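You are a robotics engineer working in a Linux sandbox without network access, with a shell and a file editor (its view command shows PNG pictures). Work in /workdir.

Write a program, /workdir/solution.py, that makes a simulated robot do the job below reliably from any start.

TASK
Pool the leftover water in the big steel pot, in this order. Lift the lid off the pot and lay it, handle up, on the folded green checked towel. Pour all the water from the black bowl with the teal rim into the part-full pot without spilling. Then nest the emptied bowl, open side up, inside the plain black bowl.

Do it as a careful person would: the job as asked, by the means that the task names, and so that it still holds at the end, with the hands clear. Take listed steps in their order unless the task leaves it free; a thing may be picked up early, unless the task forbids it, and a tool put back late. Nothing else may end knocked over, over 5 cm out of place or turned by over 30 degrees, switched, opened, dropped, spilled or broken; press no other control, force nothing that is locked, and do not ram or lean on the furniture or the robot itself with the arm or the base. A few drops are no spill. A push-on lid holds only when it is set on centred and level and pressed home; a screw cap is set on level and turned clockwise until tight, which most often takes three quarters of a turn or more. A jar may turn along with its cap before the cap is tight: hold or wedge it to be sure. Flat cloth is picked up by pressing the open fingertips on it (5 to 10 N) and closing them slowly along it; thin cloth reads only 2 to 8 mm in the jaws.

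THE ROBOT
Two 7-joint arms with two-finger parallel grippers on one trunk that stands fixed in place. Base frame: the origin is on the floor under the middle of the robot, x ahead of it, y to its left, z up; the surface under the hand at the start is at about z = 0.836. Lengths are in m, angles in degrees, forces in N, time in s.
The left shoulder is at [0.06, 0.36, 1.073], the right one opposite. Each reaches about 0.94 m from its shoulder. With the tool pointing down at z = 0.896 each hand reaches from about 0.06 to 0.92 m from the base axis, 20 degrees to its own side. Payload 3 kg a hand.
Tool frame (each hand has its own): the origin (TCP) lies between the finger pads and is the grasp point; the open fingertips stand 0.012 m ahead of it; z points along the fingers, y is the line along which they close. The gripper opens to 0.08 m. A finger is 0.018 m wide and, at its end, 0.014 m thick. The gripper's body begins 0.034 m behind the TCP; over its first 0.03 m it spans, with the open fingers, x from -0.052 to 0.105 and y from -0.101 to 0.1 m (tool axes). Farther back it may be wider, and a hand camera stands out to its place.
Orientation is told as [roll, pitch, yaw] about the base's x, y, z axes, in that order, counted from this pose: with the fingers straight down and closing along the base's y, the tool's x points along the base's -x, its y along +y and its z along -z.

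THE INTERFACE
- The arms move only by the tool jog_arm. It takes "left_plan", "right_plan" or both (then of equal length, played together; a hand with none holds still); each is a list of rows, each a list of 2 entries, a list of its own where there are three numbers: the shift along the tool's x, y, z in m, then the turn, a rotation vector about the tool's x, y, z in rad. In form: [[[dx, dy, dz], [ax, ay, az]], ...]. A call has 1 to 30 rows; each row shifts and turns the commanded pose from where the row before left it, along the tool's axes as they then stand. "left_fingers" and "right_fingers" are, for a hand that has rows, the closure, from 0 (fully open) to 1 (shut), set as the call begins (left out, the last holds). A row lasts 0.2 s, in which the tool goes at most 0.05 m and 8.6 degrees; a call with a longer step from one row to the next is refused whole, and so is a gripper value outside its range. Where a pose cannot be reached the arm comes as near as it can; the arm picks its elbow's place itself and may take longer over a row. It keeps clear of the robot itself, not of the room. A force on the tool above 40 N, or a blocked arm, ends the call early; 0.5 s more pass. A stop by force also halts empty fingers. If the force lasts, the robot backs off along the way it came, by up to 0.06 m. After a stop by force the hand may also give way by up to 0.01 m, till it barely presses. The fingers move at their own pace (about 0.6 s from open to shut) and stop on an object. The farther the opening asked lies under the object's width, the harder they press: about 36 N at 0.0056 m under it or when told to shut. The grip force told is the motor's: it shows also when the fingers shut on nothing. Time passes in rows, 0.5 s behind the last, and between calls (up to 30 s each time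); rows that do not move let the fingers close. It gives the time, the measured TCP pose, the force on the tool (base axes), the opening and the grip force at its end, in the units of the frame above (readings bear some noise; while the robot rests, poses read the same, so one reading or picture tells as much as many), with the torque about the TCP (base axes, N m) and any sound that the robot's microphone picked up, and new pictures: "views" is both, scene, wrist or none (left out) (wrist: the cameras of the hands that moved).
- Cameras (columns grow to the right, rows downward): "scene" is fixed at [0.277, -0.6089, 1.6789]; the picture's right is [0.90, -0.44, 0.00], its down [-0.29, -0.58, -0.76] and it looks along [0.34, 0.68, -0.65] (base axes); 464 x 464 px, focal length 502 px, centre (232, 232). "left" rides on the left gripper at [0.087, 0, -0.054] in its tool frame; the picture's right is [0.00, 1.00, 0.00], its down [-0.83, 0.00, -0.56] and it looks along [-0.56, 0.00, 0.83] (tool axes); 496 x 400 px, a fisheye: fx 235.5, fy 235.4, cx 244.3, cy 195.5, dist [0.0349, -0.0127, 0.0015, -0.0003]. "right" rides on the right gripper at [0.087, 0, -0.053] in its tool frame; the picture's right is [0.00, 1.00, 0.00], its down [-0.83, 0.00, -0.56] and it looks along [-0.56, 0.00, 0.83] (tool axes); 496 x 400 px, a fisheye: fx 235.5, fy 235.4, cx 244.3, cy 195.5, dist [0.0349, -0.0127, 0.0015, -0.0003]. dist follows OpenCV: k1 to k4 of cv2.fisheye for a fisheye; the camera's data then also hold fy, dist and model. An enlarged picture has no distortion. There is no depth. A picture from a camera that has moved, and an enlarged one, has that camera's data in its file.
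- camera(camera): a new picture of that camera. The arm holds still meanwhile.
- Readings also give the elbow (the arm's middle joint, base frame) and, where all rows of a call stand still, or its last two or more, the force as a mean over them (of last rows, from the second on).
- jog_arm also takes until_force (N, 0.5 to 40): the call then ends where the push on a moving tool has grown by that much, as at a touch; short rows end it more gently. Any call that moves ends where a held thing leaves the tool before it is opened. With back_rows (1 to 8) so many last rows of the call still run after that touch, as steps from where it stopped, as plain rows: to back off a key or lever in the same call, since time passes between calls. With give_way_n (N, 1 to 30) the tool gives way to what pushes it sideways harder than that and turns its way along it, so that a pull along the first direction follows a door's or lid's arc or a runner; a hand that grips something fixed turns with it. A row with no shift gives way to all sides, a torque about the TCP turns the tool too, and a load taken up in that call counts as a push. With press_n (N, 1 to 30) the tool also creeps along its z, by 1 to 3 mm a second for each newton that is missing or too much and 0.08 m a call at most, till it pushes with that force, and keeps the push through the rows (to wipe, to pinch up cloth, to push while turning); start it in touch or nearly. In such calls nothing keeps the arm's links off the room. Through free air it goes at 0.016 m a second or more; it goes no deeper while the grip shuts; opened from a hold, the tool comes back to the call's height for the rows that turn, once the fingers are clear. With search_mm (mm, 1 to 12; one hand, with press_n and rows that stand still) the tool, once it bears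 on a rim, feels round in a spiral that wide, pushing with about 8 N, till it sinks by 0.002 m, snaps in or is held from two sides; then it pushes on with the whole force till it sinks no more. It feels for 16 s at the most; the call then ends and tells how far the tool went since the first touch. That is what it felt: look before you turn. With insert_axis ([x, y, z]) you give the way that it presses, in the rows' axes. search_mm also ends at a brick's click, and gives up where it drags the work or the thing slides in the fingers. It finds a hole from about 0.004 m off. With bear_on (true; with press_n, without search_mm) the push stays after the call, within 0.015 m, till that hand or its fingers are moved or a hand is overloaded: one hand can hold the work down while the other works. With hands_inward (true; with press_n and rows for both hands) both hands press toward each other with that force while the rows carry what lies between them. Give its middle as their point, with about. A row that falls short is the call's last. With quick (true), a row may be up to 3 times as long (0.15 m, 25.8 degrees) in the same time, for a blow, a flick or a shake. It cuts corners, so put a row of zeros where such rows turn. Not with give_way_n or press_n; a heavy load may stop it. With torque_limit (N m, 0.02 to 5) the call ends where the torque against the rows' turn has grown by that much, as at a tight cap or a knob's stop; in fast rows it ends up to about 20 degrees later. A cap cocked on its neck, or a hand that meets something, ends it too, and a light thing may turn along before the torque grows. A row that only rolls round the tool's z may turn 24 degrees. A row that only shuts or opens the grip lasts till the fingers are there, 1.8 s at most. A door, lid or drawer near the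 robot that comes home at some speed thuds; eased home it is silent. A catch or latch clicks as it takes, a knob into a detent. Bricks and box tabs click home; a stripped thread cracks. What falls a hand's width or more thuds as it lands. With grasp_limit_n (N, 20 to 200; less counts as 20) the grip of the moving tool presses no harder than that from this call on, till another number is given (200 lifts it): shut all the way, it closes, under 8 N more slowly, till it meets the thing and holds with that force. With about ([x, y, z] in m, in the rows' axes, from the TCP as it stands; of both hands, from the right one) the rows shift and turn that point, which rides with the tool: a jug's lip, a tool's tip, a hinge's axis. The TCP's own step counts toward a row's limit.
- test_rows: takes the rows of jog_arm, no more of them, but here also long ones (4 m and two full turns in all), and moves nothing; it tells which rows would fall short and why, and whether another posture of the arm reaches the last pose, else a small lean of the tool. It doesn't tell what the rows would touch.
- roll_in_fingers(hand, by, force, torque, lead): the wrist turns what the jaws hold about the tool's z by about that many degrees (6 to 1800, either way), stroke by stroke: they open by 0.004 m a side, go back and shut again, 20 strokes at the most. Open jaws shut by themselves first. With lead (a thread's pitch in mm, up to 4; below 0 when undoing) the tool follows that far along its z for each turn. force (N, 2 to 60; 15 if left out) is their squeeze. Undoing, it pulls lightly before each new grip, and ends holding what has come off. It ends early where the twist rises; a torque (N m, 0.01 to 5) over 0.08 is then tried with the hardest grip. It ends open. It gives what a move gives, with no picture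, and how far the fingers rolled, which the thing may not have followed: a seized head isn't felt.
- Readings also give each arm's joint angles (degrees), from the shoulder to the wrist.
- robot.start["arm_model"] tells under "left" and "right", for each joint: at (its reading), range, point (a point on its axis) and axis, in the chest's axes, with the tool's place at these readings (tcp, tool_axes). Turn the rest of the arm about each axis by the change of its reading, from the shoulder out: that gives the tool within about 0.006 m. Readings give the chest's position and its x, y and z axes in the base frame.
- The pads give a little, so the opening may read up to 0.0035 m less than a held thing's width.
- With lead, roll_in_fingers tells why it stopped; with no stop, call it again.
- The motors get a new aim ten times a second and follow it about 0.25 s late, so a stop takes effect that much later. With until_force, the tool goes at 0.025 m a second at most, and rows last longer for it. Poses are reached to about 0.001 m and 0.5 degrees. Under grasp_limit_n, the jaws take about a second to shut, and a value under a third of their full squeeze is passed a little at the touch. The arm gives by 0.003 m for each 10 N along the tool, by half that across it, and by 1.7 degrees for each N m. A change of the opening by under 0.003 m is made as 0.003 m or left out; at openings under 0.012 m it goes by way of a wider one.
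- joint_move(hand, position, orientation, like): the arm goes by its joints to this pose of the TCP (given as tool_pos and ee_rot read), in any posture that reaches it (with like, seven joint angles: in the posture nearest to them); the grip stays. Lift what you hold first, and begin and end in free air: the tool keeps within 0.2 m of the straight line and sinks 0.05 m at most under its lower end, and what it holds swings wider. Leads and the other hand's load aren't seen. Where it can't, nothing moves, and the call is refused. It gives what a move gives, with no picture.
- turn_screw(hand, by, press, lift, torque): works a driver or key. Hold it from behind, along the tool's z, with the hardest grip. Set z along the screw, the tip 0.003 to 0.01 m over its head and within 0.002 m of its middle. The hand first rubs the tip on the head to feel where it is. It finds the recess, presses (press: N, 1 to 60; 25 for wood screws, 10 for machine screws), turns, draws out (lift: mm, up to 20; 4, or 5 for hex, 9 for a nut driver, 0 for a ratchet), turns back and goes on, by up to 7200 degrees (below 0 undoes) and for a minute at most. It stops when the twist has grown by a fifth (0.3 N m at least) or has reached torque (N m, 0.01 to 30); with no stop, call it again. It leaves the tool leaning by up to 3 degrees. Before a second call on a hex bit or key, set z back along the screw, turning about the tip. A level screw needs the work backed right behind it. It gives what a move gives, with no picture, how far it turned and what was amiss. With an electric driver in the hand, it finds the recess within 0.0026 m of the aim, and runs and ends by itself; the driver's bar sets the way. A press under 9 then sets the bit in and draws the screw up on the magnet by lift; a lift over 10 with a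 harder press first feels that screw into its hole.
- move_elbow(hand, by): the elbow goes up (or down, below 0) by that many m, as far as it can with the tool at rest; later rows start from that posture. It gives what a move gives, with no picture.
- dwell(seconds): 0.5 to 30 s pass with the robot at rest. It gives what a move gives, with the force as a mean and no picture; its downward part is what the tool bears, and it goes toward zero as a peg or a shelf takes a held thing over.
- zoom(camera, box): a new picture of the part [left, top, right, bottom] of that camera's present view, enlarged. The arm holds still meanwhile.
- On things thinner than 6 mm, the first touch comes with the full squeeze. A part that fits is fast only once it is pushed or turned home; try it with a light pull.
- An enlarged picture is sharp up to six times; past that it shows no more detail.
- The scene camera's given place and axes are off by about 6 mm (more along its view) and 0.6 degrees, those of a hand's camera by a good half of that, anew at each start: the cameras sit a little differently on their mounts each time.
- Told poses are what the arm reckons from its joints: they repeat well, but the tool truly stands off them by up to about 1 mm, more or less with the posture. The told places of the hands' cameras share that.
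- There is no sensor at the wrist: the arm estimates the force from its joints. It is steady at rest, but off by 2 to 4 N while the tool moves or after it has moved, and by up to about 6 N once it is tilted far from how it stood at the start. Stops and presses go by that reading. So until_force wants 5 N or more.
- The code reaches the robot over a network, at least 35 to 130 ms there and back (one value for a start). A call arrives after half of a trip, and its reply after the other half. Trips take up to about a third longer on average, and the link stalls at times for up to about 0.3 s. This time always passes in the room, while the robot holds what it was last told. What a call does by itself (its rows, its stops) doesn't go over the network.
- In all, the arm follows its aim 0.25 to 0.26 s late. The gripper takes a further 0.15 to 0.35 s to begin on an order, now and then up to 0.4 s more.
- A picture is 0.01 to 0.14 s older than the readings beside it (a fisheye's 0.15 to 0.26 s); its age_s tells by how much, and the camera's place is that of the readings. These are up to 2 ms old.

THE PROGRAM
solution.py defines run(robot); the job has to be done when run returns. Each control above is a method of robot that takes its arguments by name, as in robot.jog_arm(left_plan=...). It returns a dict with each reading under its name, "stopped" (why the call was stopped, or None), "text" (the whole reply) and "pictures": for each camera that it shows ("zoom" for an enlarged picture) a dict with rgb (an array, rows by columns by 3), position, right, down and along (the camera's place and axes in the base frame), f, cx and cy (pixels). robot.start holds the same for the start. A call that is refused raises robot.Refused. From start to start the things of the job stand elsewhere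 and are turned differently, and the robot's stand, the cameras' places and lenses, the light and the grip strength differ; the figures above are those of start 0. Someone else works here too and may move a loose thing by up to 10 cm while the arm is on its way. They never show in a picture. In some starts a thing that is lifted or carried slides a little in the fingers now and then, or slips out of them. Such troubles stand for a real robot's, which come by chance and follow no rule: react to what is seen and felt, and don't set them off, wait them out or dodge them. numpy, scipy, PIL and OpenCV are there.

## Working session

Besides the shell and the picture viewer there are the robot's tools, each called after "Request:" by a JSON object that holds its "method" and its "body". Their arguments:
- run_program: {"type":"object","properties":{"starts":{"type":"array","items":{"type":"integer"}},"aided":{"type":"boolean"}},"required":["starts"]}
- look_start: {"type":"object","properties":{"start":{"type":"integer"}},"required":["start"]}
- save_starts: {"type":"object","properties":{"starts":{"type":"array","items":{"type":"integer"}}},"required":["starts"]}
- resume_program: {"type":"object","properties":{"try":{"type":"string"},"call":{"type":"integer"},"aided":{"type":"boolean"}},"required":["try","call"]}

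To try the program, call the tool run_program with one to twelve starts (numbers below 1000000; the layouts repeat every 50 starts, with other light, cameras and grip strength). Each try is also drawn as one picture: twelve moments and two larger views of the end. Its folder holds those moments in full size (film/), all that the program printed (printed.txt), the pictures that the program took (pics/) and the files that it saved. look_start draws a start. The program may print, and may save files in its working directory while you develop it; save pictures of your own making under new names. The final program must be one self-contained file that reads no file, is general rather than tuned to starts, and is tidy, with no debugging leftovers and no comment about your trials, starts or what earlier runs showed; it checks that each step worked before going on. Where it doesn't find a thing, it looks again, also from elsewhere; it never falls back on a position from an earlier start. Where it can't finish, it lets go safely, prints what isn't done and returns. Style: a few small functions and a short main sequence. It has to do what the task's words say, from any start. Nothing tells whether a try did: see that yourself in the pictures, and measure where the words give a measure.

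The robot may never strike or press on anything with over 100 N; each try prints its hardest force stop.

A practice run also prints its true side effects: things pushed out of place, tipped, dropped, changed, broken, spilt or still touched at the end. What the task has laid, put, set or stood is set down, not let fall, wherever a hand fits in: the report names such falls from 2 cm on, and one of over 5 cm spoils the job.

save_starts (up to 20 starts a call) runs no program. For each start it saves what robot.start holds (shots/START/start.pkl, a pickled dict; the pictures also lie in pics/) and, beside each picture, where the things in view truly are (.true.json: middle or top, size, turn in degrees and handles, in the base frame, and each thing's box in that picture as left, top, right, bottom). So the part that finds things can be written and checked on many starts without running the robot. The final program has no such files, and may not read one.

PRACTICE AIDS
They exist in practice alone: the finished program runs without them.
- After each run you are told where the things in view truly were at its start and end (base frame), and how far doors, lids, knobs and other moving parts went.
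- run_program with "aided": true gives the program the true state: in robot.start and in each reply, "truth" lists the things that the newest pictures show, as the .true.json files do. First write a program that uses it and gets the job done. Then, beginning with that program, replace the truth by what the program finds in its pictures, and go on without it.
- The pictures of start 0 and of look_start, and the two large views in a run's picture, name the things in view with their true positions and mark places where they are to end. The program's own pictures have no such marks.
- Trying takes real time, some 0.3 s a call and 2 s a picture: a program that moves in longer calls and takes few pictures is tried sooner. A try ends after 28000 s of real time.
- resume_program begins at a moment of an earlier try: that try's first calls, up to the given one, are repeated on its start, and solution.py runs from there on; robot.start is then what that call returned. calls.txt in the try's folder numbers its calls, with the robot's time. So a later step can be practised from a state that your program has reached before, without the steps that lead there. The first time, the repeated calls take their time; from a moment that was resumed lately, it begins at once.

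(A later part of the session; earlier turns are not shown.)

```bash
cd /workdir; cat dev/x_aided.py dev/x_util.py dev/t_plan.py dev/common.py dev/mont.py dev/lg.sh
```

```text
class Cell:
    def __init__(self, robot):
        self.robot, self.readings = robot, dict(robot.start)
        self.arms = [Arm(self, side) for side in SIDES]
        self.things = {}
        self.wall = None
    def call(self, name, **arguments):
        reply = getattr(self.robot, name)(**arguments)
        self.readings.update(reply)
        return reply
    def other(self, arm):
        return self.arms[arm is self.arms[0]]
    def room(self, centres, radii, arm, skip=()):
        gaps = [centres[..., 2] - TABLE, self.wall[1] - centres[..., :2] @ self.wall[0]]
        shapes = {"pot": (POT_EARS_R, POT_TOP), "teal": (BOWL_R, TABLE + BOWL_H), "black": (BOWL_R, TABLE + BOWL_H), "laid": (0.04, TOWEL_TOP + 0.034)}
        posts = [(self.things[n], *shapes[n]) for n in shapes if n in self.things and n not in skip]
        for xy, radius, top in posts:
            out, over = np.linalg.norm(centres[..., :2] - xy, axis=-1) - radius, centres[..., 2] - top
            gaps.append(np.hypot(np.maximum(out, 0), np.maximum(over, 0)) + np.minimum(np.maximum(out, over), 0))
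        gaps = np.min(gaps, axis=0) - radii
        for a in self.arms:
            own = np.hypot(np.linalg.norm(centres[..., :2] - a.shoulder[:2], axis=-1), np.maximum(centres[..., 2] - a.shoulder[2], 0))
            gaps = np.minimum(gaps, own - 0.11 - radii)
        gaps = np.minimum(gaps, np.linalg.norm(centres[..., :2] - [-0.06, 0], axis=-1) - 0.04 - radii)
        return gaps.min(-1)


def best(hold, ways, skip=(), cost=0):
    ways = np.array(ways)
    rating, travel = rate(hold, ways, skip)
    pick = np.argmax(np.minimum(rating, 1) + 0.1 * rating - cost - travel / 800)
    return rating[pick], ways[pick]

CARRY = POT_TOP + BOWL_H + 0.025

def pour_way(pot, yaw, side, back=0.02, most=95):
    toward = heading(yaw + side)
    lip = pot - back * toward
    keys = []
    for tilt in np.linspace(0, most, 9):
        z = CARRY - 0.045 * min(tilt / 60, 1)
        keys.append(key(lip - toward * BOWL_R * heading(tilt)[0], z + BOWL_R * heading(tilt)[1], yaw, tilt * heading(side + 90)))
    return keys

def rim_grip(azimuth, flip, lean=30, depth=0.02, r=0.073):
    return matrix(key((0, 0), 0, azimuth)) @ matrix(key((r, 0), -depth, 0, (0, lean))) @ matrix(key((0, 0), 0, flip)) @ FREE

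def print(*a):
    with open('log.txt', 'a') as f: f.write(' '.join(str(x) for x in a) + '\n')

def show(arm, tag):
    r = arm.cell.readings; h = arm.side
    print(tag, h[0], 't', r['clock'], 'p', r[h+'_tool_pos'], r[h+'_ee_rot'], 'F', r[h+'_force'], 'M', r[h+'_moment'], 'w', r[h+'_width'], 'g', r[h+'_grip_force'], 'q', np.round(r[h+'_joint angles']).astype(int).tolist(), (r['stopped'] or '')[:90], [l for l in r['text'].split('\n') if 'sound' in l or 'short' in l])

def absorb(cell, tag, truth):
    t = cell.things; out = []
    for o in truth:
        if o['name'] == 'black bowl': t['black'] = np.array(o['top'][:2])
    for o in truth:
        if 'centre' not in o: continue
        c = np.array(o['centre']); n = o['name']
        if n == 'pot lid': t['lid'] = np.array([*c[:2], o['foot_top_z'][0], o['yaw']])
        elif n == 'stock pot':
            t['pot'] = c[:2]
            if cell.wall is None:
                nn = heading(o['yaw'] + 82); cell.wall = (nn, nn @ c[:2] + 0.235)
        elif n == 'folded tea towel': t['towel'] = c[:2]
        elif n != 'plastic bowl': pass
        elif np.linalg.norm(c[:2] - t.get('black', 9)) > 0.003 or c[2] > 0.872: t['teal'] = c[:2]
        if n in ('rag bag', 'black tub'): continue
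        out.append(f"{n.split()[-1]} {o['centre']} y{o['yaw']:.0f} t{o['tilt']}")
    print('   TRUTH', tag, cell.readings['clock'], '; '.join(out))

def look(cell, tag, cams=('scene',)):
    for c in cams:
        absorb(cell, tag + ' ' + c, cell.call('camera', camera=c)['truth'])

def lid_spot(cell):
    t = cell.things
    g = np.stack(np.meshgrid(*[np.arange(-0.07, 0.071, 0.002)] * 2), -1).reshape(-1, 2)
    spots = t['towel'] + g
    gap = np.min([cell.wall[1] - spots @ cell.wall[0]] + [np.linalg.norm(spots - t[n], axis=1) - r for n, r in (('pot', POT_EARS_R), ('teal', BOWL_R), ('black', BOWL_R))], axis=0) - LID_R
    return spots[np.argmin(np.linalg.norm(g, axis=1) + 10 * np.maximum(0.012 - gap, 0))]

def park(arm):
    arm.move([key(arm.shoulder[:2] + 0.36 * heading(30 * arm.outward), 1.2, 0)], speed=0.22, spin=40)

import sys,time; sys.path.insert(0,'/workdir/dev')
from common import *
exec(open('/workdir/dev/p1_head.py').read()+open('/workdir/dev/p2_arm.py').read()+open('/workdir/dev/x_aided.py').read())
class R: pass
for s in range(0,40):
    r=R(); r.start=load(s); T=truth(s); c=Cell(r)
    c.things={k:T[k][:2] for k in ('pot','teal','black')}; c.things['laid']=T['towel'][:2]
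    n=heading(T['pot_yaw']+82); c.wall=(n,n@T['pot'][:2]+0.235); t=c.things
    t0=time.time(); o=''; L,Rr=c.arms; yaws=np.arange(-30,211,10)
    for fl,fr in itertools.product((-90,90),(90,-90)):
        hold={L:rim_grip(0,fl),Rr:rim_grip(180,fr)}
        a=best(hold,[[key(t['teal'],z,y) for z in np.linspace(CARRY,TABLE+BOWL_H,4)] for y in yaws],('teal',))
        b=best(hold,[pour_way(t['pot'],y,sd,bk) for y in yaws for sd in (90,-90) for bk in (-0.02,0.02)],('teal',))
        o+=f' | {a[0]:4.1f}@{a[1][0,3]:4.0f} {b[0]:4.1f}@{b[1][0,3]:4.0f}{"+" if wrap(bearing(b[1][-1,4:])-90)>0 else "-"}'
    print(f'{s:2d}',o)
import json,pickle,numpy as np
def load(s): return pickle.load(open(f'/workdir/shots/{s}/start.pkl','rb'))
def truth(s):
    L=[]
    for c in ('scene','left','right'):
        L+=json.load(open(f'/workdir/shots/{s}/pics/000_{c}.true.json'))['things']
    T={}
    for t in L:
        if t['name']=='black bowl': T['black']=np.array(t['top'])
    for t in L:
        n=t['name']
        if n=='pot lid': T['lid']=np.array(t['centre']);T['lid_yaw']=t['yaw']
        if n=='stock pot': T['pot']=np.array(t['centre']);T['pot_yaw']=t['yaw']
        if n=='folded tea towel': T['towel']=np.array(t['centre']);T['towel_yaw']=t['yaw']
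        if n=='plastic bowl' and np.linalg.norm(np.array(t['centre'][:2])-T['black'][:2])>0.02: T['teal']=np.array(t['centre'])
    return T
import cv2
from PIL import Image
def project(p,P):
    d=np.asarray(P,float)-p['position']
    x,y,z=d@np.asarray(p['right']),d@np.asarray(p['down']),d@np.asarray(p['along'])
    if p.get('model')=='fisheye':
        r=np.hypot(x,y)+1e-12; t=np.arctan2(r,z); k=p['dist']
        td=t*(1+k[0]*t**2+k[1]*t**4+k[2]*t**6+k[3]*t**8)
        return np.stack([p['cx']+p['f']*td*x/r,p['cy']+p['fy']*td*y/r],-1)
    return np.stack([p['cx']+p['f']*x/z,p['cy']+p['f']*y/z],-1)
def topview(p,z,x0,x1,y0,y1,res=0.002):
    xs=np.arange(x1,x0,-res); ys=np.arange(y1,y0,-res)
    X,Y=np.meshgrid(xs,ys,indexing='ij')
    uv=project(p,np.stack([X,Y,X*0+z],-1)).astype(np.float32)
    return cv2.remap(p['rgb'],uv[...,0],uv[...,1],cv2.INTER_LINEAR)
import sys,numpy as np,cv2
from PIL import Image
def mont(files,out,cols=3,size=None,labels=None):
    ims=[np.array(Image.open(f).convert('RGB')) if isinstance(f,str) else f.copy() for f in files]
    if size: ims=[cv2.resize(i,(size,int(size*i.shape[0]/i.shape[1])),interpolation=cv2.INTER_AREA) for i in ims]
    H=max(i.shape[0] for i in ims);W=max(i.shape[1] for i in ims)
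    o=[]
    for k,i in enumerate(ims):
        c=np.zeros((H,W,3),np.uint8);c[:i.shape[0],:i.shape[1]]=i
        l=labels[k] if labels else (files[k].split('/')[-1][:-4] if isinstance(files[k],str) else str(k))
        cv2.putText(c,l,(3,14),0,0.45,(255,255,0),1);o.append(c)
    while len(o)%cols:o.append(o[0]*0)
    Image.fromarray(np.vstack([np.hstack(o[i:i+cols]) for i in range(0,len(o),cols)])).save(out)
if __name__=='__main__':
    mont(sys.argv[3:],'/workdir/dev/t.png',int(sys.argv[1]),int(sys.argv[2]) or None)
sed -e 's/; pot [^;]*//; s/; towel [^;]*//; s/lid \[[^;]*; //; s/ q \[[^]]*\]//; s/ M \[[^]]*\]//' $1 | cut -c1-150
```

```bash
cd /workdir; cat dev/x_run_full.py; nproc; free -g
```

```text
def print(*a):
    with open('log.txt', 'a') as f: f.write(' '.join(str(x) for x in a) + '\n')

def show(arm, tag):
    r = arm.cell.readings; h = arm.side
    print(tag, h[0], 't', r['clock'], 'p', r[h+'_tool_pos'], r[h+'_ee_rot'], 'F', r[h+'_force'], 'M', r[h+'_moment'], 'w', r[h+'_width'], 'g', r[h+'_grip_force'], 'q', np.round(r[h+'_joint angles']).astype(int).tolist(), (r['stopped'] or '')[:90], [l for l in r['text'].split('\n') if 'sound' in l or 'short' in l])

def absorb(cell, tag, truth):
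    t = cell.things; out = []
    for o in truth:
        if o['name'] == 'black bowl': t['black'] = np.array(o['top'][:2])
    for o in truth:
        if 'centre' not in o: continue
        c = np.array(o['centre']); n = o['name']
        if n == 'pot lid': t['lid'] = np.array([*c[:2], o['foot_top_z'][0], o['yaw']])
        elif n == 'stock pot':
            t['pot'] = c[:2]
            if cell.wall is None:
                nn = heading(o['yaw'] + 82); cell.wall = (nn, nn @ c[:2] + 0.235)
        elif n == 'folded tea towel': t['towel'] = c[:2]
        elif n != 'plastic bowl': pass
        elif np.linalg.norm(c[:2] - t.get('black', 9)) > 0.003 or c[2] > 0.872: t['teal'] = c[:2]
        if n in ('rag bag', 'black tub'): continue
        out.append(f"{n.split()[-1]} {o['centre']} y{o['yaw']:.0f} t{o['tilt']}")
    print('   TRUTH', tag, cell.readings['clock'], '; '.join(out))

def look(cell, tag, cams=('scene',)):
    for c in cams:
        absorb(cell, tag + ' ' + c, cell.call('camera', camera=c)['truth'])

def lid_spot(cell):
    t = cell.things
    g = np.stack(np.meshgrid(*[np.arange(-0.07, 0.071, 0.002)] * 2), -1).reshape(-1, 2)
    spots = t['towel'] + g
    gap = np.min([cell.wall[1] - spots @ cell.wall[0]] + [np.linalg.norm(spots - t[n], axis=1) - r for n, r in (('pot', POT_EARS_R), ('teal', BOWL_R), ('black', BOWL_R))], axis=0) - LID_R
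    return spots[np.argmin(np.linalg.norm(g, axis=1) + 10 * np.maximum(0.012 - gap, 0))]

def park(arm):
    arm.move([key(arm.shoulder[:2] + 0.36 * heading(30 * arm.outward), 1.2, 0)], speed=0.22, spin=40)

def run(robot):
    cell = Cell(robot); t = cell.things
    absorb(cell, 'start', robot.start['truth'])
    lid = t['lid']; spot = lid_spot(cell); high = POT_TOP + 0.03
    plans = []
    for arm in cell.arms:
        for flip in (0, 180):
            for tilt in [(0, 0), (0, 15), (0, -15), (0, -30), (15, 0), (-15, 0), (30, 0), (-30, 0)]:
                grip = lid_grip(tilt)
                a = best(arm, [[key(lid, z, lid[3] + flip) for z in (high, lid[2])]], grip, ('pot',))
                b = best(arm, [[key(spot, z, y) for z in (high, 0.95, TOWEL_TOP)] for y in np.arange(-180, 180, 15)], grip)
                plans.append((min(a[0], b[0], 1) - np.hypot(*tilt) / 40 - 0.05 * (arm.side == 'right') - abs(wrap(lid[3] + flip)) / 1000, arm, tilt, a, b))
    score, arm, tilt, a, b = max(plans, key=lambda p: p[0]); grip = lid_grip(tilt)
    print('lid plan', arm.side, tilt, score, a[0], b[0], a[1][0], b[1][0])
    park(cell.other(arm)); show(cell.other(arm), 'park')
    look(cell, 'parked')
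    arm.move([raised(a[1][0], 0.03)], grip); show(arm, 'hover')
    arm.fingers(0.04)
    look(cell, 'hover', (arm.side, 'scene'))
    arm.move([a[1][1]], grip, speed=0.08); show(arm, 'at')
    arm.fingers(0); show(arm, 'shut')
    arm.move([raised(a[1][1], 0.02)], grip, speed=0.03); show(arm, 'lift')
    arm.move([a[1][0]], grip, speed=0.06); show(arm, 'lift')
    look(cell, 'lifted', (arm.side, 'scene'))
    spot = lid_spot(cell)
    arm.move([key(spot, high, b[1][0][3])], grip, speed=0.12); show(arm, 'over')
    look(cell, 'over', (arm.side, 'scene'))
    spot = lid_spot(cell)
    arm.move([key(spot, high - 0.01, b[1][0][3]), key(spot, TOWEL_TOP + 0.02, b[1][0][3])], grip, speed=0.1); show(arm, 'low')
    look(cell, 'low', ('scene',))
    arm.move([key(spot, TOWEL_TOP - 0.006, b[1][0][3])], grip, speed=0.02, until_force=7); show(arm, 'down')
    arm.fingers(0.04)
    arm.move([key(spot, high + 0.05, b[1][0][3])], grip); show(arm, 'up')
    t['laid'] = spot
    look(cell, 'laid', (arm.side, 'scene'))
    if arm.side == 'right': park(arm)
    arm = cell.arms[0]
    plans = [(flip, plan_bowl(cell, arm, flip)) for flip in (90, -90)]
    flip, (take, pour, nest) = max(plans, key=lambda p: min(x[0] for x in p[1])); grip = bowl_grip(flip)
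    yaw = take[1][0][3]; rim = TABLE + BOWL_H
    print('bowl plan', flip, take[0], yaw, pour[0], nest[0])
    arm.move([key(t['teal'], CARRY, yaw)], grip); show(arm, 'high')
    arm.fingers(0.04)
    look(cell, 'high', (arm.side, 'scene'))
    arm.move([key(t['teal'], rim + 0.06, yaw)], grip); show(arm, 'hover')
    look(cell, 'hover', (arm.side, 'scene'))
    arm.move([key(t['teal'] + 0.01 * heading(yaw), rim + 0.03, yaw), key(t['teal'], rim, yaw)], grip, speed=0.06); show(arm, 'at')
    look(cell, 'at', (arm.side,))
    arm.fingers(0); show(arm, 'shut')
    arm.move([key(t['teal'], rim + 0.02, yaw)], grip, speed=0.02); show(arm, 'lift')
    look(cell, 'lift', (arm.side,))
    arm.move([key(t['teal'], CARRY, yaw)], grip, speed=0.08); show(arm, 'lift')
    look(cell, 'lifted', (arm.side, 'scene'))
    _, pour, _ = plan_bowl(cell, arm, flip); way = pour[1]
    print('pour', pour[0], way[0], way[-1])
    arm.move([way[0]], grip, speed=0.08, spin=18); show(arm, 'over pot')
    look(cell, 'over pot', (arm.side, 'scene'))
    arm.move(way[1:5], grip, speed=0.05, spin=11); show(arm, 'pour40')
    look(cell, 'pour', (arm.side, 'scene'))
    arm.move(way[5:], grip, speed=0.05, spin=16); show(arm, 'pour100')
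    cell.call('dwell', seconds=2)
    look(cell, 'poured', (arm.side, 'scene'))
    arm.move(way[-2::-1], grip); show(arm, 'level')
    _, _, nest = plan_bowl(cell, arm, flip); yaw = nest[1][0][3]
    arm.move([key(t['black'], CARRY, yaw)], grip); show(arm, 'over black')
    look(cell, 'over black', (arm.side, 'scene'))
    arm.move([key(t['black'], rim + 0.08, yaw)], grip); show(arm, 'low')
    look(cell, 'low', (arm.side, 'scene'))
    arm.move([key(t['black'], rim + 0.045, yaw)], grip, speed=0.05); show(arm, 'lower')
    arm.move([key(t['black'], rim + 0.005, yaw)], grip, speed=0.015, until_force=6); show(arm, 'down'); print(arm.where(grip))
    look(cell, 'down', (arm.side, 'scene'))
    arm.fingers(0.012); show(arm, 'open')
    look(cell, 'open', (arm.side,))
    arm.move([key(t['black'] + 0.012 * heading(yaw), rim + 0.055, yaw), key(t['black'], CARRY, yaw)], grip); show(arm, 'up')
    look(cell, 'end', (arm.side, 'scene'))
2
               total        used        free      shared  buff/cache   available
Mem:               3           0           3           0           0           3
Swap:              0           0           0
```

```bash
cd /workdir; cat dev/x_two.py; cat dev/x_deep.py; for r in runs/006_start1 runs/006_start2 runs/007_start1 runs/008_start1 runs/009_start2 runs/010_start2; do echo == $r; ls $r; done; cat runs/006_start1/calls.txt | cut -c1-150 | head -50
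```

```text
def rim_grip(azimuth, flip, lean, depth=0.013, r=0.0765):
    return matrix(key((0, 0), 0, azimuth)) @ matrix(key((r, 0), -depth, 0, (0, lean))) @ matrix(key((0, 0), 0, flip)) @ FREE
def bowl_grip(yaw, depth=0.025, r=0.0705, flare=25):
    wall = matrix(key((r, 0), -depth, 0, (0, flare)))
    return wall @ matrix(key((0, 0), 0, yaw)) @ FREE

def run(robot):
    cell = Cell(robot); arm = cell.arms[0]; t = cell.things
    old = bowl_grip(-90, 0.011, 0.0775, 20)
    now = arm.where(old); teal = now[:2]; yaw = now[3]; rim = TABLE + BOWL_H
    grip = bowl_grip(-90)
    arm.move([key(teal + 0.015 * heading(yaw), rim + 0.035, yaw), key(teal, rim, yaw)], grip, speed=0.06); show(arm, 'at')
    arm.fingers(0); show(arm, 'shut'); look(cell, 'shut', ('left',))
    for i in range(7):
        s = arm.move([raised(arm.where(), 0.033)], speed=0.04); show(arm, 'step'); look(cell, 'step', ('left',))
        if s: return
    for d in (0.1, 0.1, 0.1, -0.1, -0.1, -0.1):
        s = arm.move([arm.where() + [d, 0, 0, 0, 0, 0]], speed=0.07); show(arm, 'side'); look(cell, 'side', ('left',))
        if s: return
== runs/006_start1
calls.txt
film
film.png
log.txt
pics
printed.txt
solution.py
== runs/006_start2
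calls.txt
film
film.png
log.txt
pics
printed.txt
solution.py
== runs/007_start1
calls.txt
film
film.png
log.txt
pics
printed.txt
solution.py
== runs/008_start1
calls.txt
film
film.png
log.txt
pics
printed.txt
solution.py
== runs/009_start2
calls.txt
film
film.png
log.txt
pics
printed.txt
solution.py
== runs/010_start2
calls.txt
film
film.png
log.txt
pics
printed.txt
solution.py
1 4.7 s jog_arm
2 4.8 s camera
3 9.0 s jog_arm
4 10.2 s jog_arm
5 10.3 s camera
6 10.4 s camera
7 13.0 s jog_arm
8 14.7 s jog_arm
9 16.5 s jog_arm
10 18.3 s jog_arm
11 18.4 s camera
12 18.5 s camera
13 23.1 s jog_arm
14 23.2 s camera
15 23.3 s camera
16 27.1 s jog_arm
17 27.2 s camera
18 29.8 s jog_arm
19 31.0 s jog_arm
20 33.8 s jog_arm
21 33.9 s camera
22 34.0 s camera
23 39.4 s jog_arm
24 40.2 s jog_arm
25 40.3 s camera
26 40.4 s camera
27 42.5 s jog_arm
28 42.6 s camera
29 42.7 s camera
30 44.9 s jog_arm
31 45.0 s camera
32 46.4 s jog_arm
33 48.6 s jog_arm
34 48.7 s camera
35 51.8 s jog_arm
36 51.9 s camera
37 52.0 s camera
38 56.7 s jog_arm
39 61.1 s jog_arm
40 61.2 s camera
41 61.3 s camera
42 67.5 s jog_arm
43 67.6 s camera
44 67.7 s camera
45 74.1 s jog_arm
46 76.7 s dwell
47 76.8 s camera
48 76.9 s camera
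49 82.0 s jog_arm
50 86.3 s jog_arm
```

View /workdir/runs/005_start0/film.png

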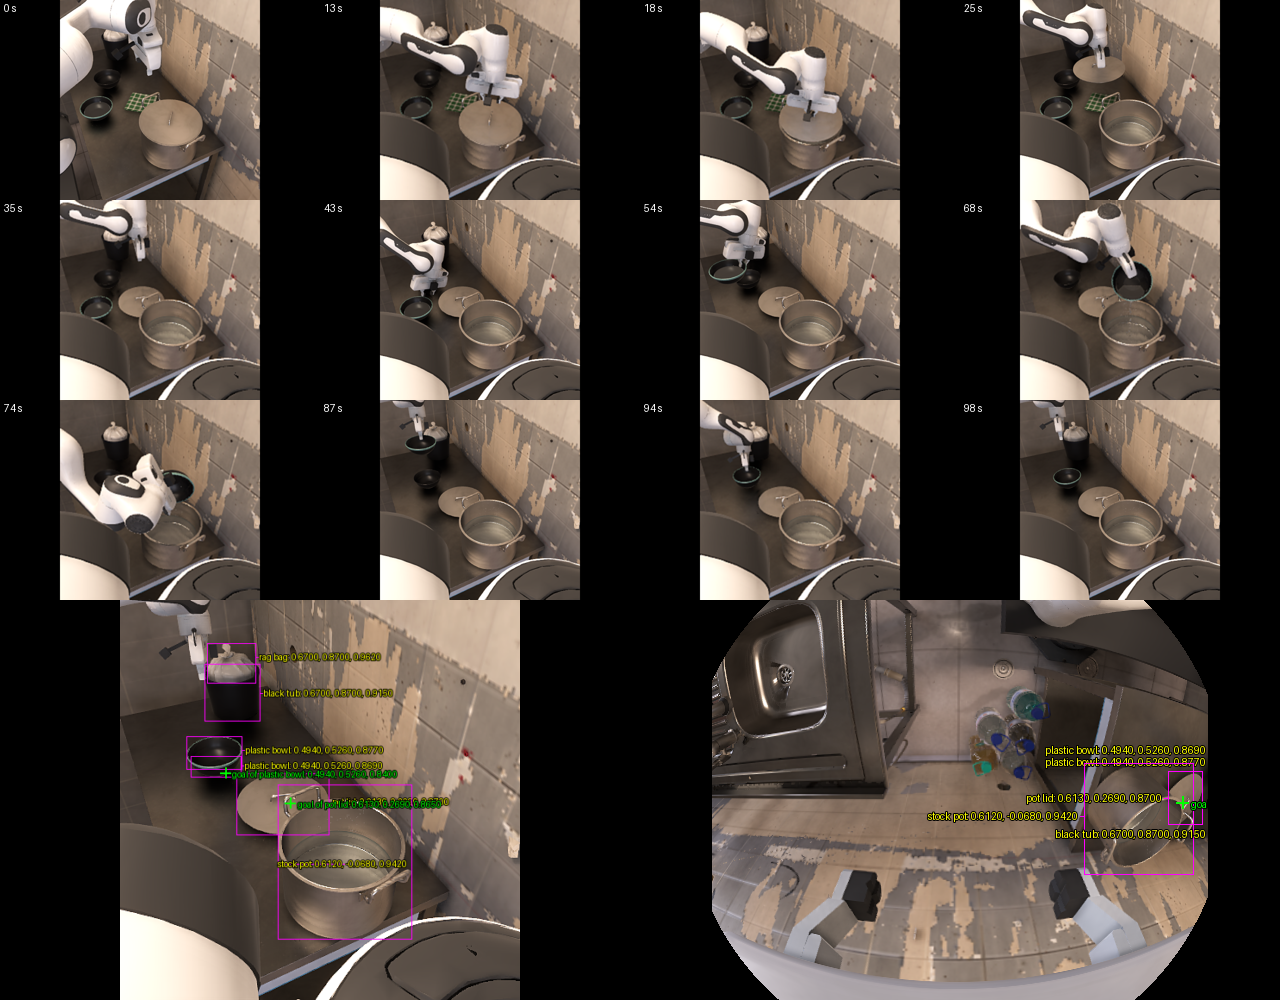

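```bash
cd /workdir; for r in runs/007_start1 runs/008_start1 runs/009_start2 runs/010_start2; do echo == $r; bash dev/lg.sh $r/log.txt | head -24; tail -5 $r/printed.txt; done; grep -n "bowl plan" -A14 runs/006_start1/log.txt | cut -c1-260 | head -12; grep -n "bowl plan" -A3 runs/006_start2/log.txt | cut -c1-260
```

```text
== runs/007_start1
begin l t 48.7 p [0.3577, 0.0725, 0.9092] [-19.5, -0.2, -105.1] F [-1.0, -2.6, -5.2] w 0.004 g 25.6  []
hold l t 54.3 p [0.3577, 0.0725, 0.9091] [-19.5, -0.2, -105.1] F [-1.0, -2.7, -5.3] w 0.0043 g 25.2  []
   TRUTH hold left 54.3 bowl [0.285, 0.095, 0.884] y92 t3; bowl [0.314, 0.329, 0.869] y166 t0
hold l t 60.0 p [0.3577, 0.0725, 0.9091] [-19.5, -0.2, -105.1] F [-1.0, -2.6, -5.3] w 0.0043 g 25.1  []
   TRUTH hold left 60.0 bowl [0.285, 0.095, 0.884] y92 t3; bowl [0.314, 0.329, 0.869] y166 t0
step l t 62.0 p [0.3573, 0.0726, 0.9246] [-19.5, -0.2, -105.1] F [0.5, 0.2, -6.3] w 0.0043 g 25.0  []
   TRUTH step left 62.0 bowl [0.285, 0.095, 0.899] y92 t3; bowl [0.314, 0.329, 0.869] y166 t0
step l t 63.9 p [0.358, 0.0719, 0.939] [-19.5, -0.2, -105.1] F [-0.9, 0.0, -6.1] w 0.0043 g 24.8  []
   TRUTH step left 63.9 bowl [0.286, 0.094, 0.914] y91 t3; bowl [0.314, 0.329, 0.869] y166 t0
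step l t 65.8 p [0.3578, 0.0725, 0.9538] [-19.5, -0.2, -105.1] F [-0.2, -0.6, -6.4] w 0.0043 g 24.9  []
   TRUTH step left 65.8 bowl [0.286, 0.095, 0.929] y92 t3; bowl [0.314, 0.329, 0.869] y166 t0
step l t 67.7 p [0.3576, 0.0728, 0.9686] [-19.5, -0.2, -105.1] F [0.3, 0.3, -5.8] w 0.0043 g 24.9  []
   TRUTH step left 67.7 bowl [0.285, 0.095, 0.943] y92 t3; bowl [0.314, 0.329, 0.869] y166 t0
step l t 69.7 p [0.3575, 0.0728, 0.9836] [-19.5, -0.2, -105.1] F [-1.7, -1.0, -5.7] w 0.0043 g 24.8  []
   TRUTH step left 69.7 bowl [0.285, 0.095, 0.958] y91 t3; bowl [0.314, 0.329, 0.869] y166 t0
step l t 71.6 p [0.3578, 0.0726, 0.9988] [-19.4, -0.2, -105.2] F [-0.7, -0.7, -6.5] w 0.0043 g 25.2  []
   TRUTH step left 71.6 bowl [0.286, 0.095, 0.974] y91 t3; bowl [0.314, 0.329, 0.869] y166 t0
step l t 73.0 p [0.3577, 0.0725, 1.0112] [-19.6, -0.3, -105.1] F [0.8, -0.6, -1.5] w 0.0 g 17.5 stopped in row 5 (left hand): the held thing left the 
   TRUTH step left 73.0 bowl [0.412, 0.07, 0.87] y90 t2; bowl [0.314, 0.329, 0.869] y166 t0
== runs/008_start1
at l t 45.3 p [0.3494, 0.073, 0.8759] [-25.0, -0.2, -105.2] F [0.7, -0.6, -2.3] w 0.0403 g 0.1  []
shut l t 46.7 p [0.3489, 0.0738, 0.8758] [-25.2, 0.0, -105.0] F [0.2, -2.1, -1.8] w 0.0053 g 25.1  []
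   TRUTH shut left 46.7 bowl [0.281, 0.093, 0.869] y93 t1; bowl [0.314, 0.329, 0.869] y166 t0
step l t 48.8 p [0.3498, 0.0742, 0.9092] [-25.2, -0.2, -105.2] F [-0.1, -1.3, -4.6] w 0.0053 g 24.5  []
   TRUTH step left 48.8 bowl [0.282, 0.095, 0.9] y92 t2; bowl [0.314, 0.329, 0.869] y166 t0
step l t 51.0 p [0.3494, 0.0739, 0.9416] [-25.3, -0.2, -105.2] F [-0.7, -2.0, -6.3] w 0.0053 g 25.0  []
   TRUTH step left 51.0 bowl [0.282, 0.095, 0.933] y92 t2; bowl [0.314, 0.329, 0.869] y166 t0
step l t 53.1 p [0.3498, 0.0738, 0.9751] [-25.3, -0.2, -105.2] F [-0.4, -1.4, -5.5] w 0.0053 g 25.3  []
   TRUTH step left 53.1 bowl [0.282, 0.094, 0.966] y92 t2; bowl [0.314, 0.329, 0.869] y166 t0
step l t 55.2 p [0.3492, 0.074, 1.0072] [-25.0, -0.2, -105.2] F [0.1, -1.5, -5.1] w 0.0033 g 25.4  []
   TRUTH step left 55.2 bowl [0.281, 0.098, 1.001] y87 t3; bowl [0.314, 0.329, 0.869] y166 t0
step l t 57.3 p [0.3496, 0.0741, 1.0409] [-25.4, -0.1, -105.2] F [-0.3, -0.2, -4.9] w 0.0033 g 25.2  []
   TRUTH step left 57.3 bowl [0.281, 0.098, 1.034] y87 t3; bowl [0.314, 0.329, 0.869] y166 t0
step l t 59.4 p [0.3493, 0.0745, 1.0746] [-25.3, -0.1, -105.2] F [0.8, -0.4, -4.9] w 0.0033 g 25.1  []
   TRUTH step left 59.4 bowl [0.281, 0.099, 1.068] y87 t3; bowl [0.314, 0.329, 0.869] y166 t0
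step l t 61.5 p [0.3496, 0.0747, 1.1075] [-25.3, -0.1, -105.2] F [0.6, -0.1, -5.3] w 0.0033 g 25.1  []
   TRUTH step left 61.5 bowl [0.281, 0.099, 1.101] y87 t3; bowl [0.314, 0.329, 0.869] y166 t0
side l t 64.5 p [0.4496, 0.0742, 1.1072] [-25.4, -0.1, -105.2] F [-1.2, -1.1, -4.2] w 0.0033 g 25.4  []
   TRUTH side left 64.5 bowl [0.382, 0.098, 1.101] y87 t3; bowl [0.314, 0.329, 0.869] y166 t0
side l t 67.4 p [0.55, 0.0747, 1.1076] [-25.4, -0.1, -105.2] F [-0.4, -0.4, -3.8] w 0.0033 g 25.0  []
   TRUTH side left 67.4 bowl [0.482, 0.099, 1.101] y87 t3; bowl [0.314, 0.329, 0.869] y166 t0
side l t 70.5 p [0.6503, 0.0742, 1.1079] [-25.4, -0.1, -105.2] F [-0.3, -0.9, -3.7] w 0.0033 g 24.8  []
   TRUTH side left 70.5 bowl [0.582, 0.098, 1.102] y87 t3
side l t 73.4 p [0.5496, 0.0743, 1.1077] [-25.3, -0.1, -105.2] F [1.4, -0.2, -2.5] w 0.0033 g 25.0  []
== runs/009_start2
at l t 46.8 p [0.4219, 0.1815, 0.8757] [-24.9, 0.1, -90.1] F [-0.4, 0.5, 2.2] w 0.0405 g 0.0  []
shut l t 48.2 p [0.4216, 0.1815, 0.8761] [-24.9, 0.1, -90.1] F [-2.2, 0.4, 3.3] w 0.0038 g 23.2  []
   TRUTH shut left 48.2 bowl [0.352, 0.182, 0.869] y79 t0; bowl [0.471, 0.512, 0.869] y19 t0
step l t 50.3 p [0.4225, 0.1815, 0.9093] [-24.9, 0.0, -90.1] F [-1.8, 0.6, -4.0] w 0.004 g 22.2  []
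   TRUTH step left 50.3 bowl [0.352, 0.182, 0.901] y79 t0; bowl [0.471, 0.512, 0.869] y19 t0
step l t 52.4 p [0.4223, 0.1816, 0.9426] [-24.9, -0.1, -90.2] F [-0.5, -0.1, -4.4] w 0.004 g 22.9  []
   TRUTH step left 52.4 bowl [0.352, 0.182, 0.934] y79 t0; bowl [0.471, 0.512, 0.869] y19 t0
step l t 54.5 p [0.4225, 0.1811, 0.976] [-24.4, -0.1, -90.2] F [-2.2, -0.6, -2.1] w 0.0042 g 23.0  []
   TRUTH step left 54.5 bowl [0.353, 0.182, 0.967] y79 t2; bowl [0.471, 0.512, 0.869] y19 t0
step l t 56.6 p [0.4221, 0.1813, 1.0082] [-25.0, 0.3, -90.1] F [-1.3, -0.5, -2.4] w 0.004 g 22.6  []
   TRUTH step left 56.6 bowl [0.352, 0.182, 1.0] y79 t1; bowl [0.471, 0.512, 0.869] y19 t0
step l t 58.7 p [0.4231, 0.1811, 1.0416] [-24.9, 0.2, -90.1] F [-1.1, 0.8, -1.8] w 0.004 g 22.5  []
   TRUTH step left 58.7 bowl [0.353, 0.182, 1.033] y79 t1; bowl [0.471, 0.512, 0.869] y19 t0
step l t 60.8 p [0.422, 0.1817, 1.0743] [-25.0, 0.3, -90.1] F [-1.1, 0.2, -3.4] w 0.004 g 23.6  []
   TRUTH step left 60.8 bowl [0.352, 0.183, 1.066] y79 t1; bowl [0.471, 0.512, 0.869] y19 t0
step l t 62.9 p [0.4224, 0.181, 1.1076] [-25.0, 0.3, -90.2] F [-0.6, 1.2, -2.7] w 0.004 g 22.9  []
   TRUTH step left 62.9 bowl [0.352, 0.182, 1.1] y79 t1; bowl [0.471, 0.512, 0.869] y19 t0
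side l t 65.7 p [0.522, 0.1811, 1.1084] [-25.0, 0.3, -90.2] F [-1.4, 0.6, -1.3] w 0.004 g 22.5  []
   TRUTH side left 65.7 bowl [0.452, 0.182, 1.1] y79 t1; bowl [0.471, 0.512, 0.869] y19 t0
side l t 68.6 p [0.6219, 0.1803, 1.1078] [-25.0, 0.3, -90.2] F [-1.7, 0.3, -2.9] w 0.004 g 23.2  []
   TRUTH side left 68.6 bowl [0.552, 0.181, 1.1] y79 t1; bowl [0.471, 0.512, 0.869] y19 t0
side l t 71.4 p [0.6518, 0.1809, 1.1083] [-25.0, 0.3, -90.2] F [0.2, 0.8, -2.5] w 0.004 g 23.0 stopped in row 7 (left hand): the arm was blocked (hand
   TRUTH side left 71.4 bowl [0.582, 0.182, 1.101] y79 t1; bowl [0.471, 0.512, 0.869] y19 t0
== runs/010_start2
45 None ["left joints allow a turn about the tool's z of: [280.0, -130.0]", "right joints allow a turn about the tool's z of: [120.0, -290.0]"]
    [ 4.1940e-01  4.9700e-02  1.1496e+00  8.9800e+01 -1.0000e-01 -0.0000e+00] [ 2.1  0.4 -0.6] [ 10.8 -31.2   7.1 146.8  54.9  61.8  -9.5]
    [4.2040e-01 4.9800e-02 1.1494e+00 8.9800e+01 1.0000e-01 0.0000e+00] [-1.8  3.   0.6] [ 37.5 -22.8  -2.7 141.8  52.8  45.3   1.5]
40 None ["left joints allow a turn about the tool's z of: [280.0, -130.0]", "right joints allow a turn about the tool's z of: [110.0, -290.0]"]
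    [ 4.21100e-01  5.06000e-02  1.14950e+00  9.02995e+01  3.00000e-01
 -2.00000e-01] [0.2 0.2 0.6] [  9.5 -31.1   9.4 145.4  49.8  61.8  -4.8]
    [ 4.2150e-01  4.9200e-02  1.1508e+00  8.9900e+01 -0.0000e+00 -2.0000e-01] [-0.8  2.4  0.2] [ 35.7 -22.3  -0.6 140.4  46.3  46.4   6.9]
36 None ["left joints allow a turn about the tool's z of: [280.0, -130.0]", "right joints allow a turn about the tool's z of: [110.0, -290.0]"]
    [ 4.2020e-01  4.9700e-02  1.1509e+00  9.0000e+01 -0.0000e+00  2.0000e-01] [ 0.3 -0.2  0.2] [  8.8 -31.1  11.1 144.4  46.3  62.   -2.3]
    [ 4.18300e-01  5.12000e-02  1.14890e+00  9.02997e+01 -1.00000e-01
  3.00000e-01] [-0.6  1.1  0. ] [ 34.4 -21.9   1.4 139.2  40.7  47.8  11.5]
33 None ["left joints allow a turn about the tool's z of: [280.0, -130.0]", "right joints allow a turn about the tool's z of: [110.0, -290.0]"]
    [ 4.19400e-01  4.99000e-02  1.14940e+00  9.00001e+01 -1.00000e-01
 -1.00000e-01] [ 2.4  1.1 -0.3] [ 8.100e+00 -3.120e+01  1.250e+01  1.437e+02  4.320e+01  6.210e+01
  1.000e-01]
    [ 4.207e-01  4.970e-02  1.151e+00  8.980e+01 -1.000e-01  0.000e+00] [0.5 2.7 0.8] [ 33.3 -21.6   2.6 138.2  37.1  48.8  14.7]
30 None ["left joints allow a turn about the tool's z of: [280.0, -130.0]", "right joints allow a turn about the tool's z of: [110.0, -290.0]"]
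    [ 4.20000e-01  4.94000e-02  1.15070e+00  8.99995e+01 -3.00000e-01
  2.00000e-01] [ 1.5 -0.1  0.9] [  7.5 -31.   13.8 142.9  40.6  62.3   2.1]
    [ 4.19800e-01  4.98000e-02  1.14990e+00  9.02003e+01 -2.00000e-01
 -2.00000e-01] [-1.5  3.1 -0.1] [ 32.6 -21.1   3.7 137.2  33.9  50.   16.9]
27 None ["left joints allow a turn about the tool's z of: [290.0, -130.0]", "right joints allow a turn about the tool's z of: [100.0, -290.0]"]
    [4.20200e-01 5.01000e-02 1.14930e+00 9.00001e+01 1.00000e-01 1.00000e-01] [1.  0.8 1.2] [  6.7 -30.6  15.1 141.9  37.5  63.1   4.4]
    [4.19800e-01 4.99000e-02 1.14980e+00 9.01002e+01 2.00000e-01 1.00000e-01] [-0.3  2.8 -1. ] [ 31.6 -20.4   5.  135.7  30.   52.   20.2]
23:bowl plan -90 1.3320892058200275 -15.0 1.8187272122575064 0.8115120681266194
24-high l t 39.4 p [0.357, 0.0731, 1.1253] [-19.7, 0.1, -105.2] F [0.6, -1.2, -1.5] M [0.16, 0.35, -0.06] w 0.0403 g 0.1 q [13, -16, 24, 124, 13, 90, -72]  []
25-   TRUTH high left 40.2 lid [0.631, 0.141, 0.87] y165 t0; towel [0.63, 0.141, 0.844] y170 t0; bowl [0.282, 0.092, 0.869] y94 t0; pot [0.562, -0.168, 0.942] y-82 t0; bowl [0.314, 0.329, 0.869] y166 t0
26-   TRUTH high scene 40.2 lid [0.631, 0.141, 0.87] y165 t0; towel [0.63, 0.141, 0.844] y170 t0; bowl [0.282, 0.092, 0.869] y94 t0; pot [0.562, -0.168, 0.942] y-82 t0; bowl [0.314, 0.329, 0.869] y166 t0
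27-hover l t 42.5 p [0.3562, 0.072, 0.9499] [-20.0, 0.2, -105.2] F [-0.1, -2.4, -1.1] M [0.07, 0.22, -0.03] w 0.0403 g 0.0 q [14, -3, 27, 139, 11, 63, -71]  []
28-   TRUTH hover left 42.5 lid [0.631, 0.141, 0.87] y165 t0; towel [0.63, 0.141, 0.844] y170 t0; bowl [0.282, 0.092, 0.869] y94 t0; pot [0.562, -0.168, 0.942] y-82 t0; bowl [0.314, 0.329, 0.869] y166 t0
29-   TRUTH hover scene 42.5 lid [0.631, 0.141, 0.87] y165 t0; towel [0.63, 0.141, 0.844] y170 t0; bowl [0.282, 0.092, 0.869] y94 t0; pot [0.562, -0.168, 0.942] y-82 t0; bowl [0.314, 0.329, 0.869] y166 t0
30-at l t 44.9 p [0.3565, 0.0719, 0.8896] [-20.0, -0.2, -105.1] F [0.9, -0.6, -1.6] M [0.04, 0.36, 0.06] w 0.0403 g 0.1 q [14, 5, 27, 141, 8, 53, -70]  []
31-   TRUTH at left 44.9 lid [0.631, 0.141, 0.87] y165 t0; towel [0.63, 0.141, 0.844] y170 t0; bowl [0.282, 0.092, 0.869] y94 t0; pot [0.562, -0.168, 0.942] y-82 t0; bowl [0.314, 0.329, 0.869] y166 t0
32-shut l t 46.4 p [0.3562, 0.0716, 0.8906] [-20.5, 0.1, -104.8] F [-0.8, -0.5, 0.2] M [0.22, 0.64, 0.18] w 0.0043 g 25.5 q [14, 5, 27, 140, 8, 54, -70]  []
33-lift l t 48.6 p [0.3578, 0.0725, 0.9092] [-19.5, -0.2, -105.1] F [-0.9, -2.7, -5.3] M [0.11, -0.13, -0.17] w 0.004 g 24.9 q [14, 2, 27, 141, 9, 55, -71]  []
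34-   TRUTH lift left 48.6 lid [0.631, 0.141, 0.87] y165 t0; towel [0.63, 0.141, 0.844] y170 t0; bowl [0.285, 0.095, 0.884] y92 t3; pot [0.562, -0.168, 0.942] y-82 t0; bowl [0.314, 0.329, 0.869] y166 t0
23:bowl plan -90 1.3118244383158468 0.0 2.0 2.0
24-high l t 41.0 p [0.4274, 0.1824, 1.1263] [-20.4, 0.2, -90.2] F [-1.1, 0.2, 0.8] M [-0.04, -0.31, 0.16] w 0.0405 g 0.1 q [-6, -16, 26, 124, 12, 91, -75]  []
25-   TRUTH high left 41.8 lid [0.653, 0.283, 0.87] y165 t0; towel [0.708, 0.282, 0.844] y-10 t0; bowl [0.351, 0.182, 0.869] y79 t0; pot [0.562, -0.118, 0.942] y-82 t0; bowl [0.471, 0.512, 0.869] y19 t0
26-   TRUTH high scene 41.8 lid [0.653, 0.283, 0.87] y165 t0; towel [0.708, 0.282, 0.844] y-10 t0; bowl [0.351, 0.182, 0.869] y79 t0; pot [0.562, -0.118, 0.942] y-82 t0; bowl [0.471, 0.512, 0.869] y19 t0
```

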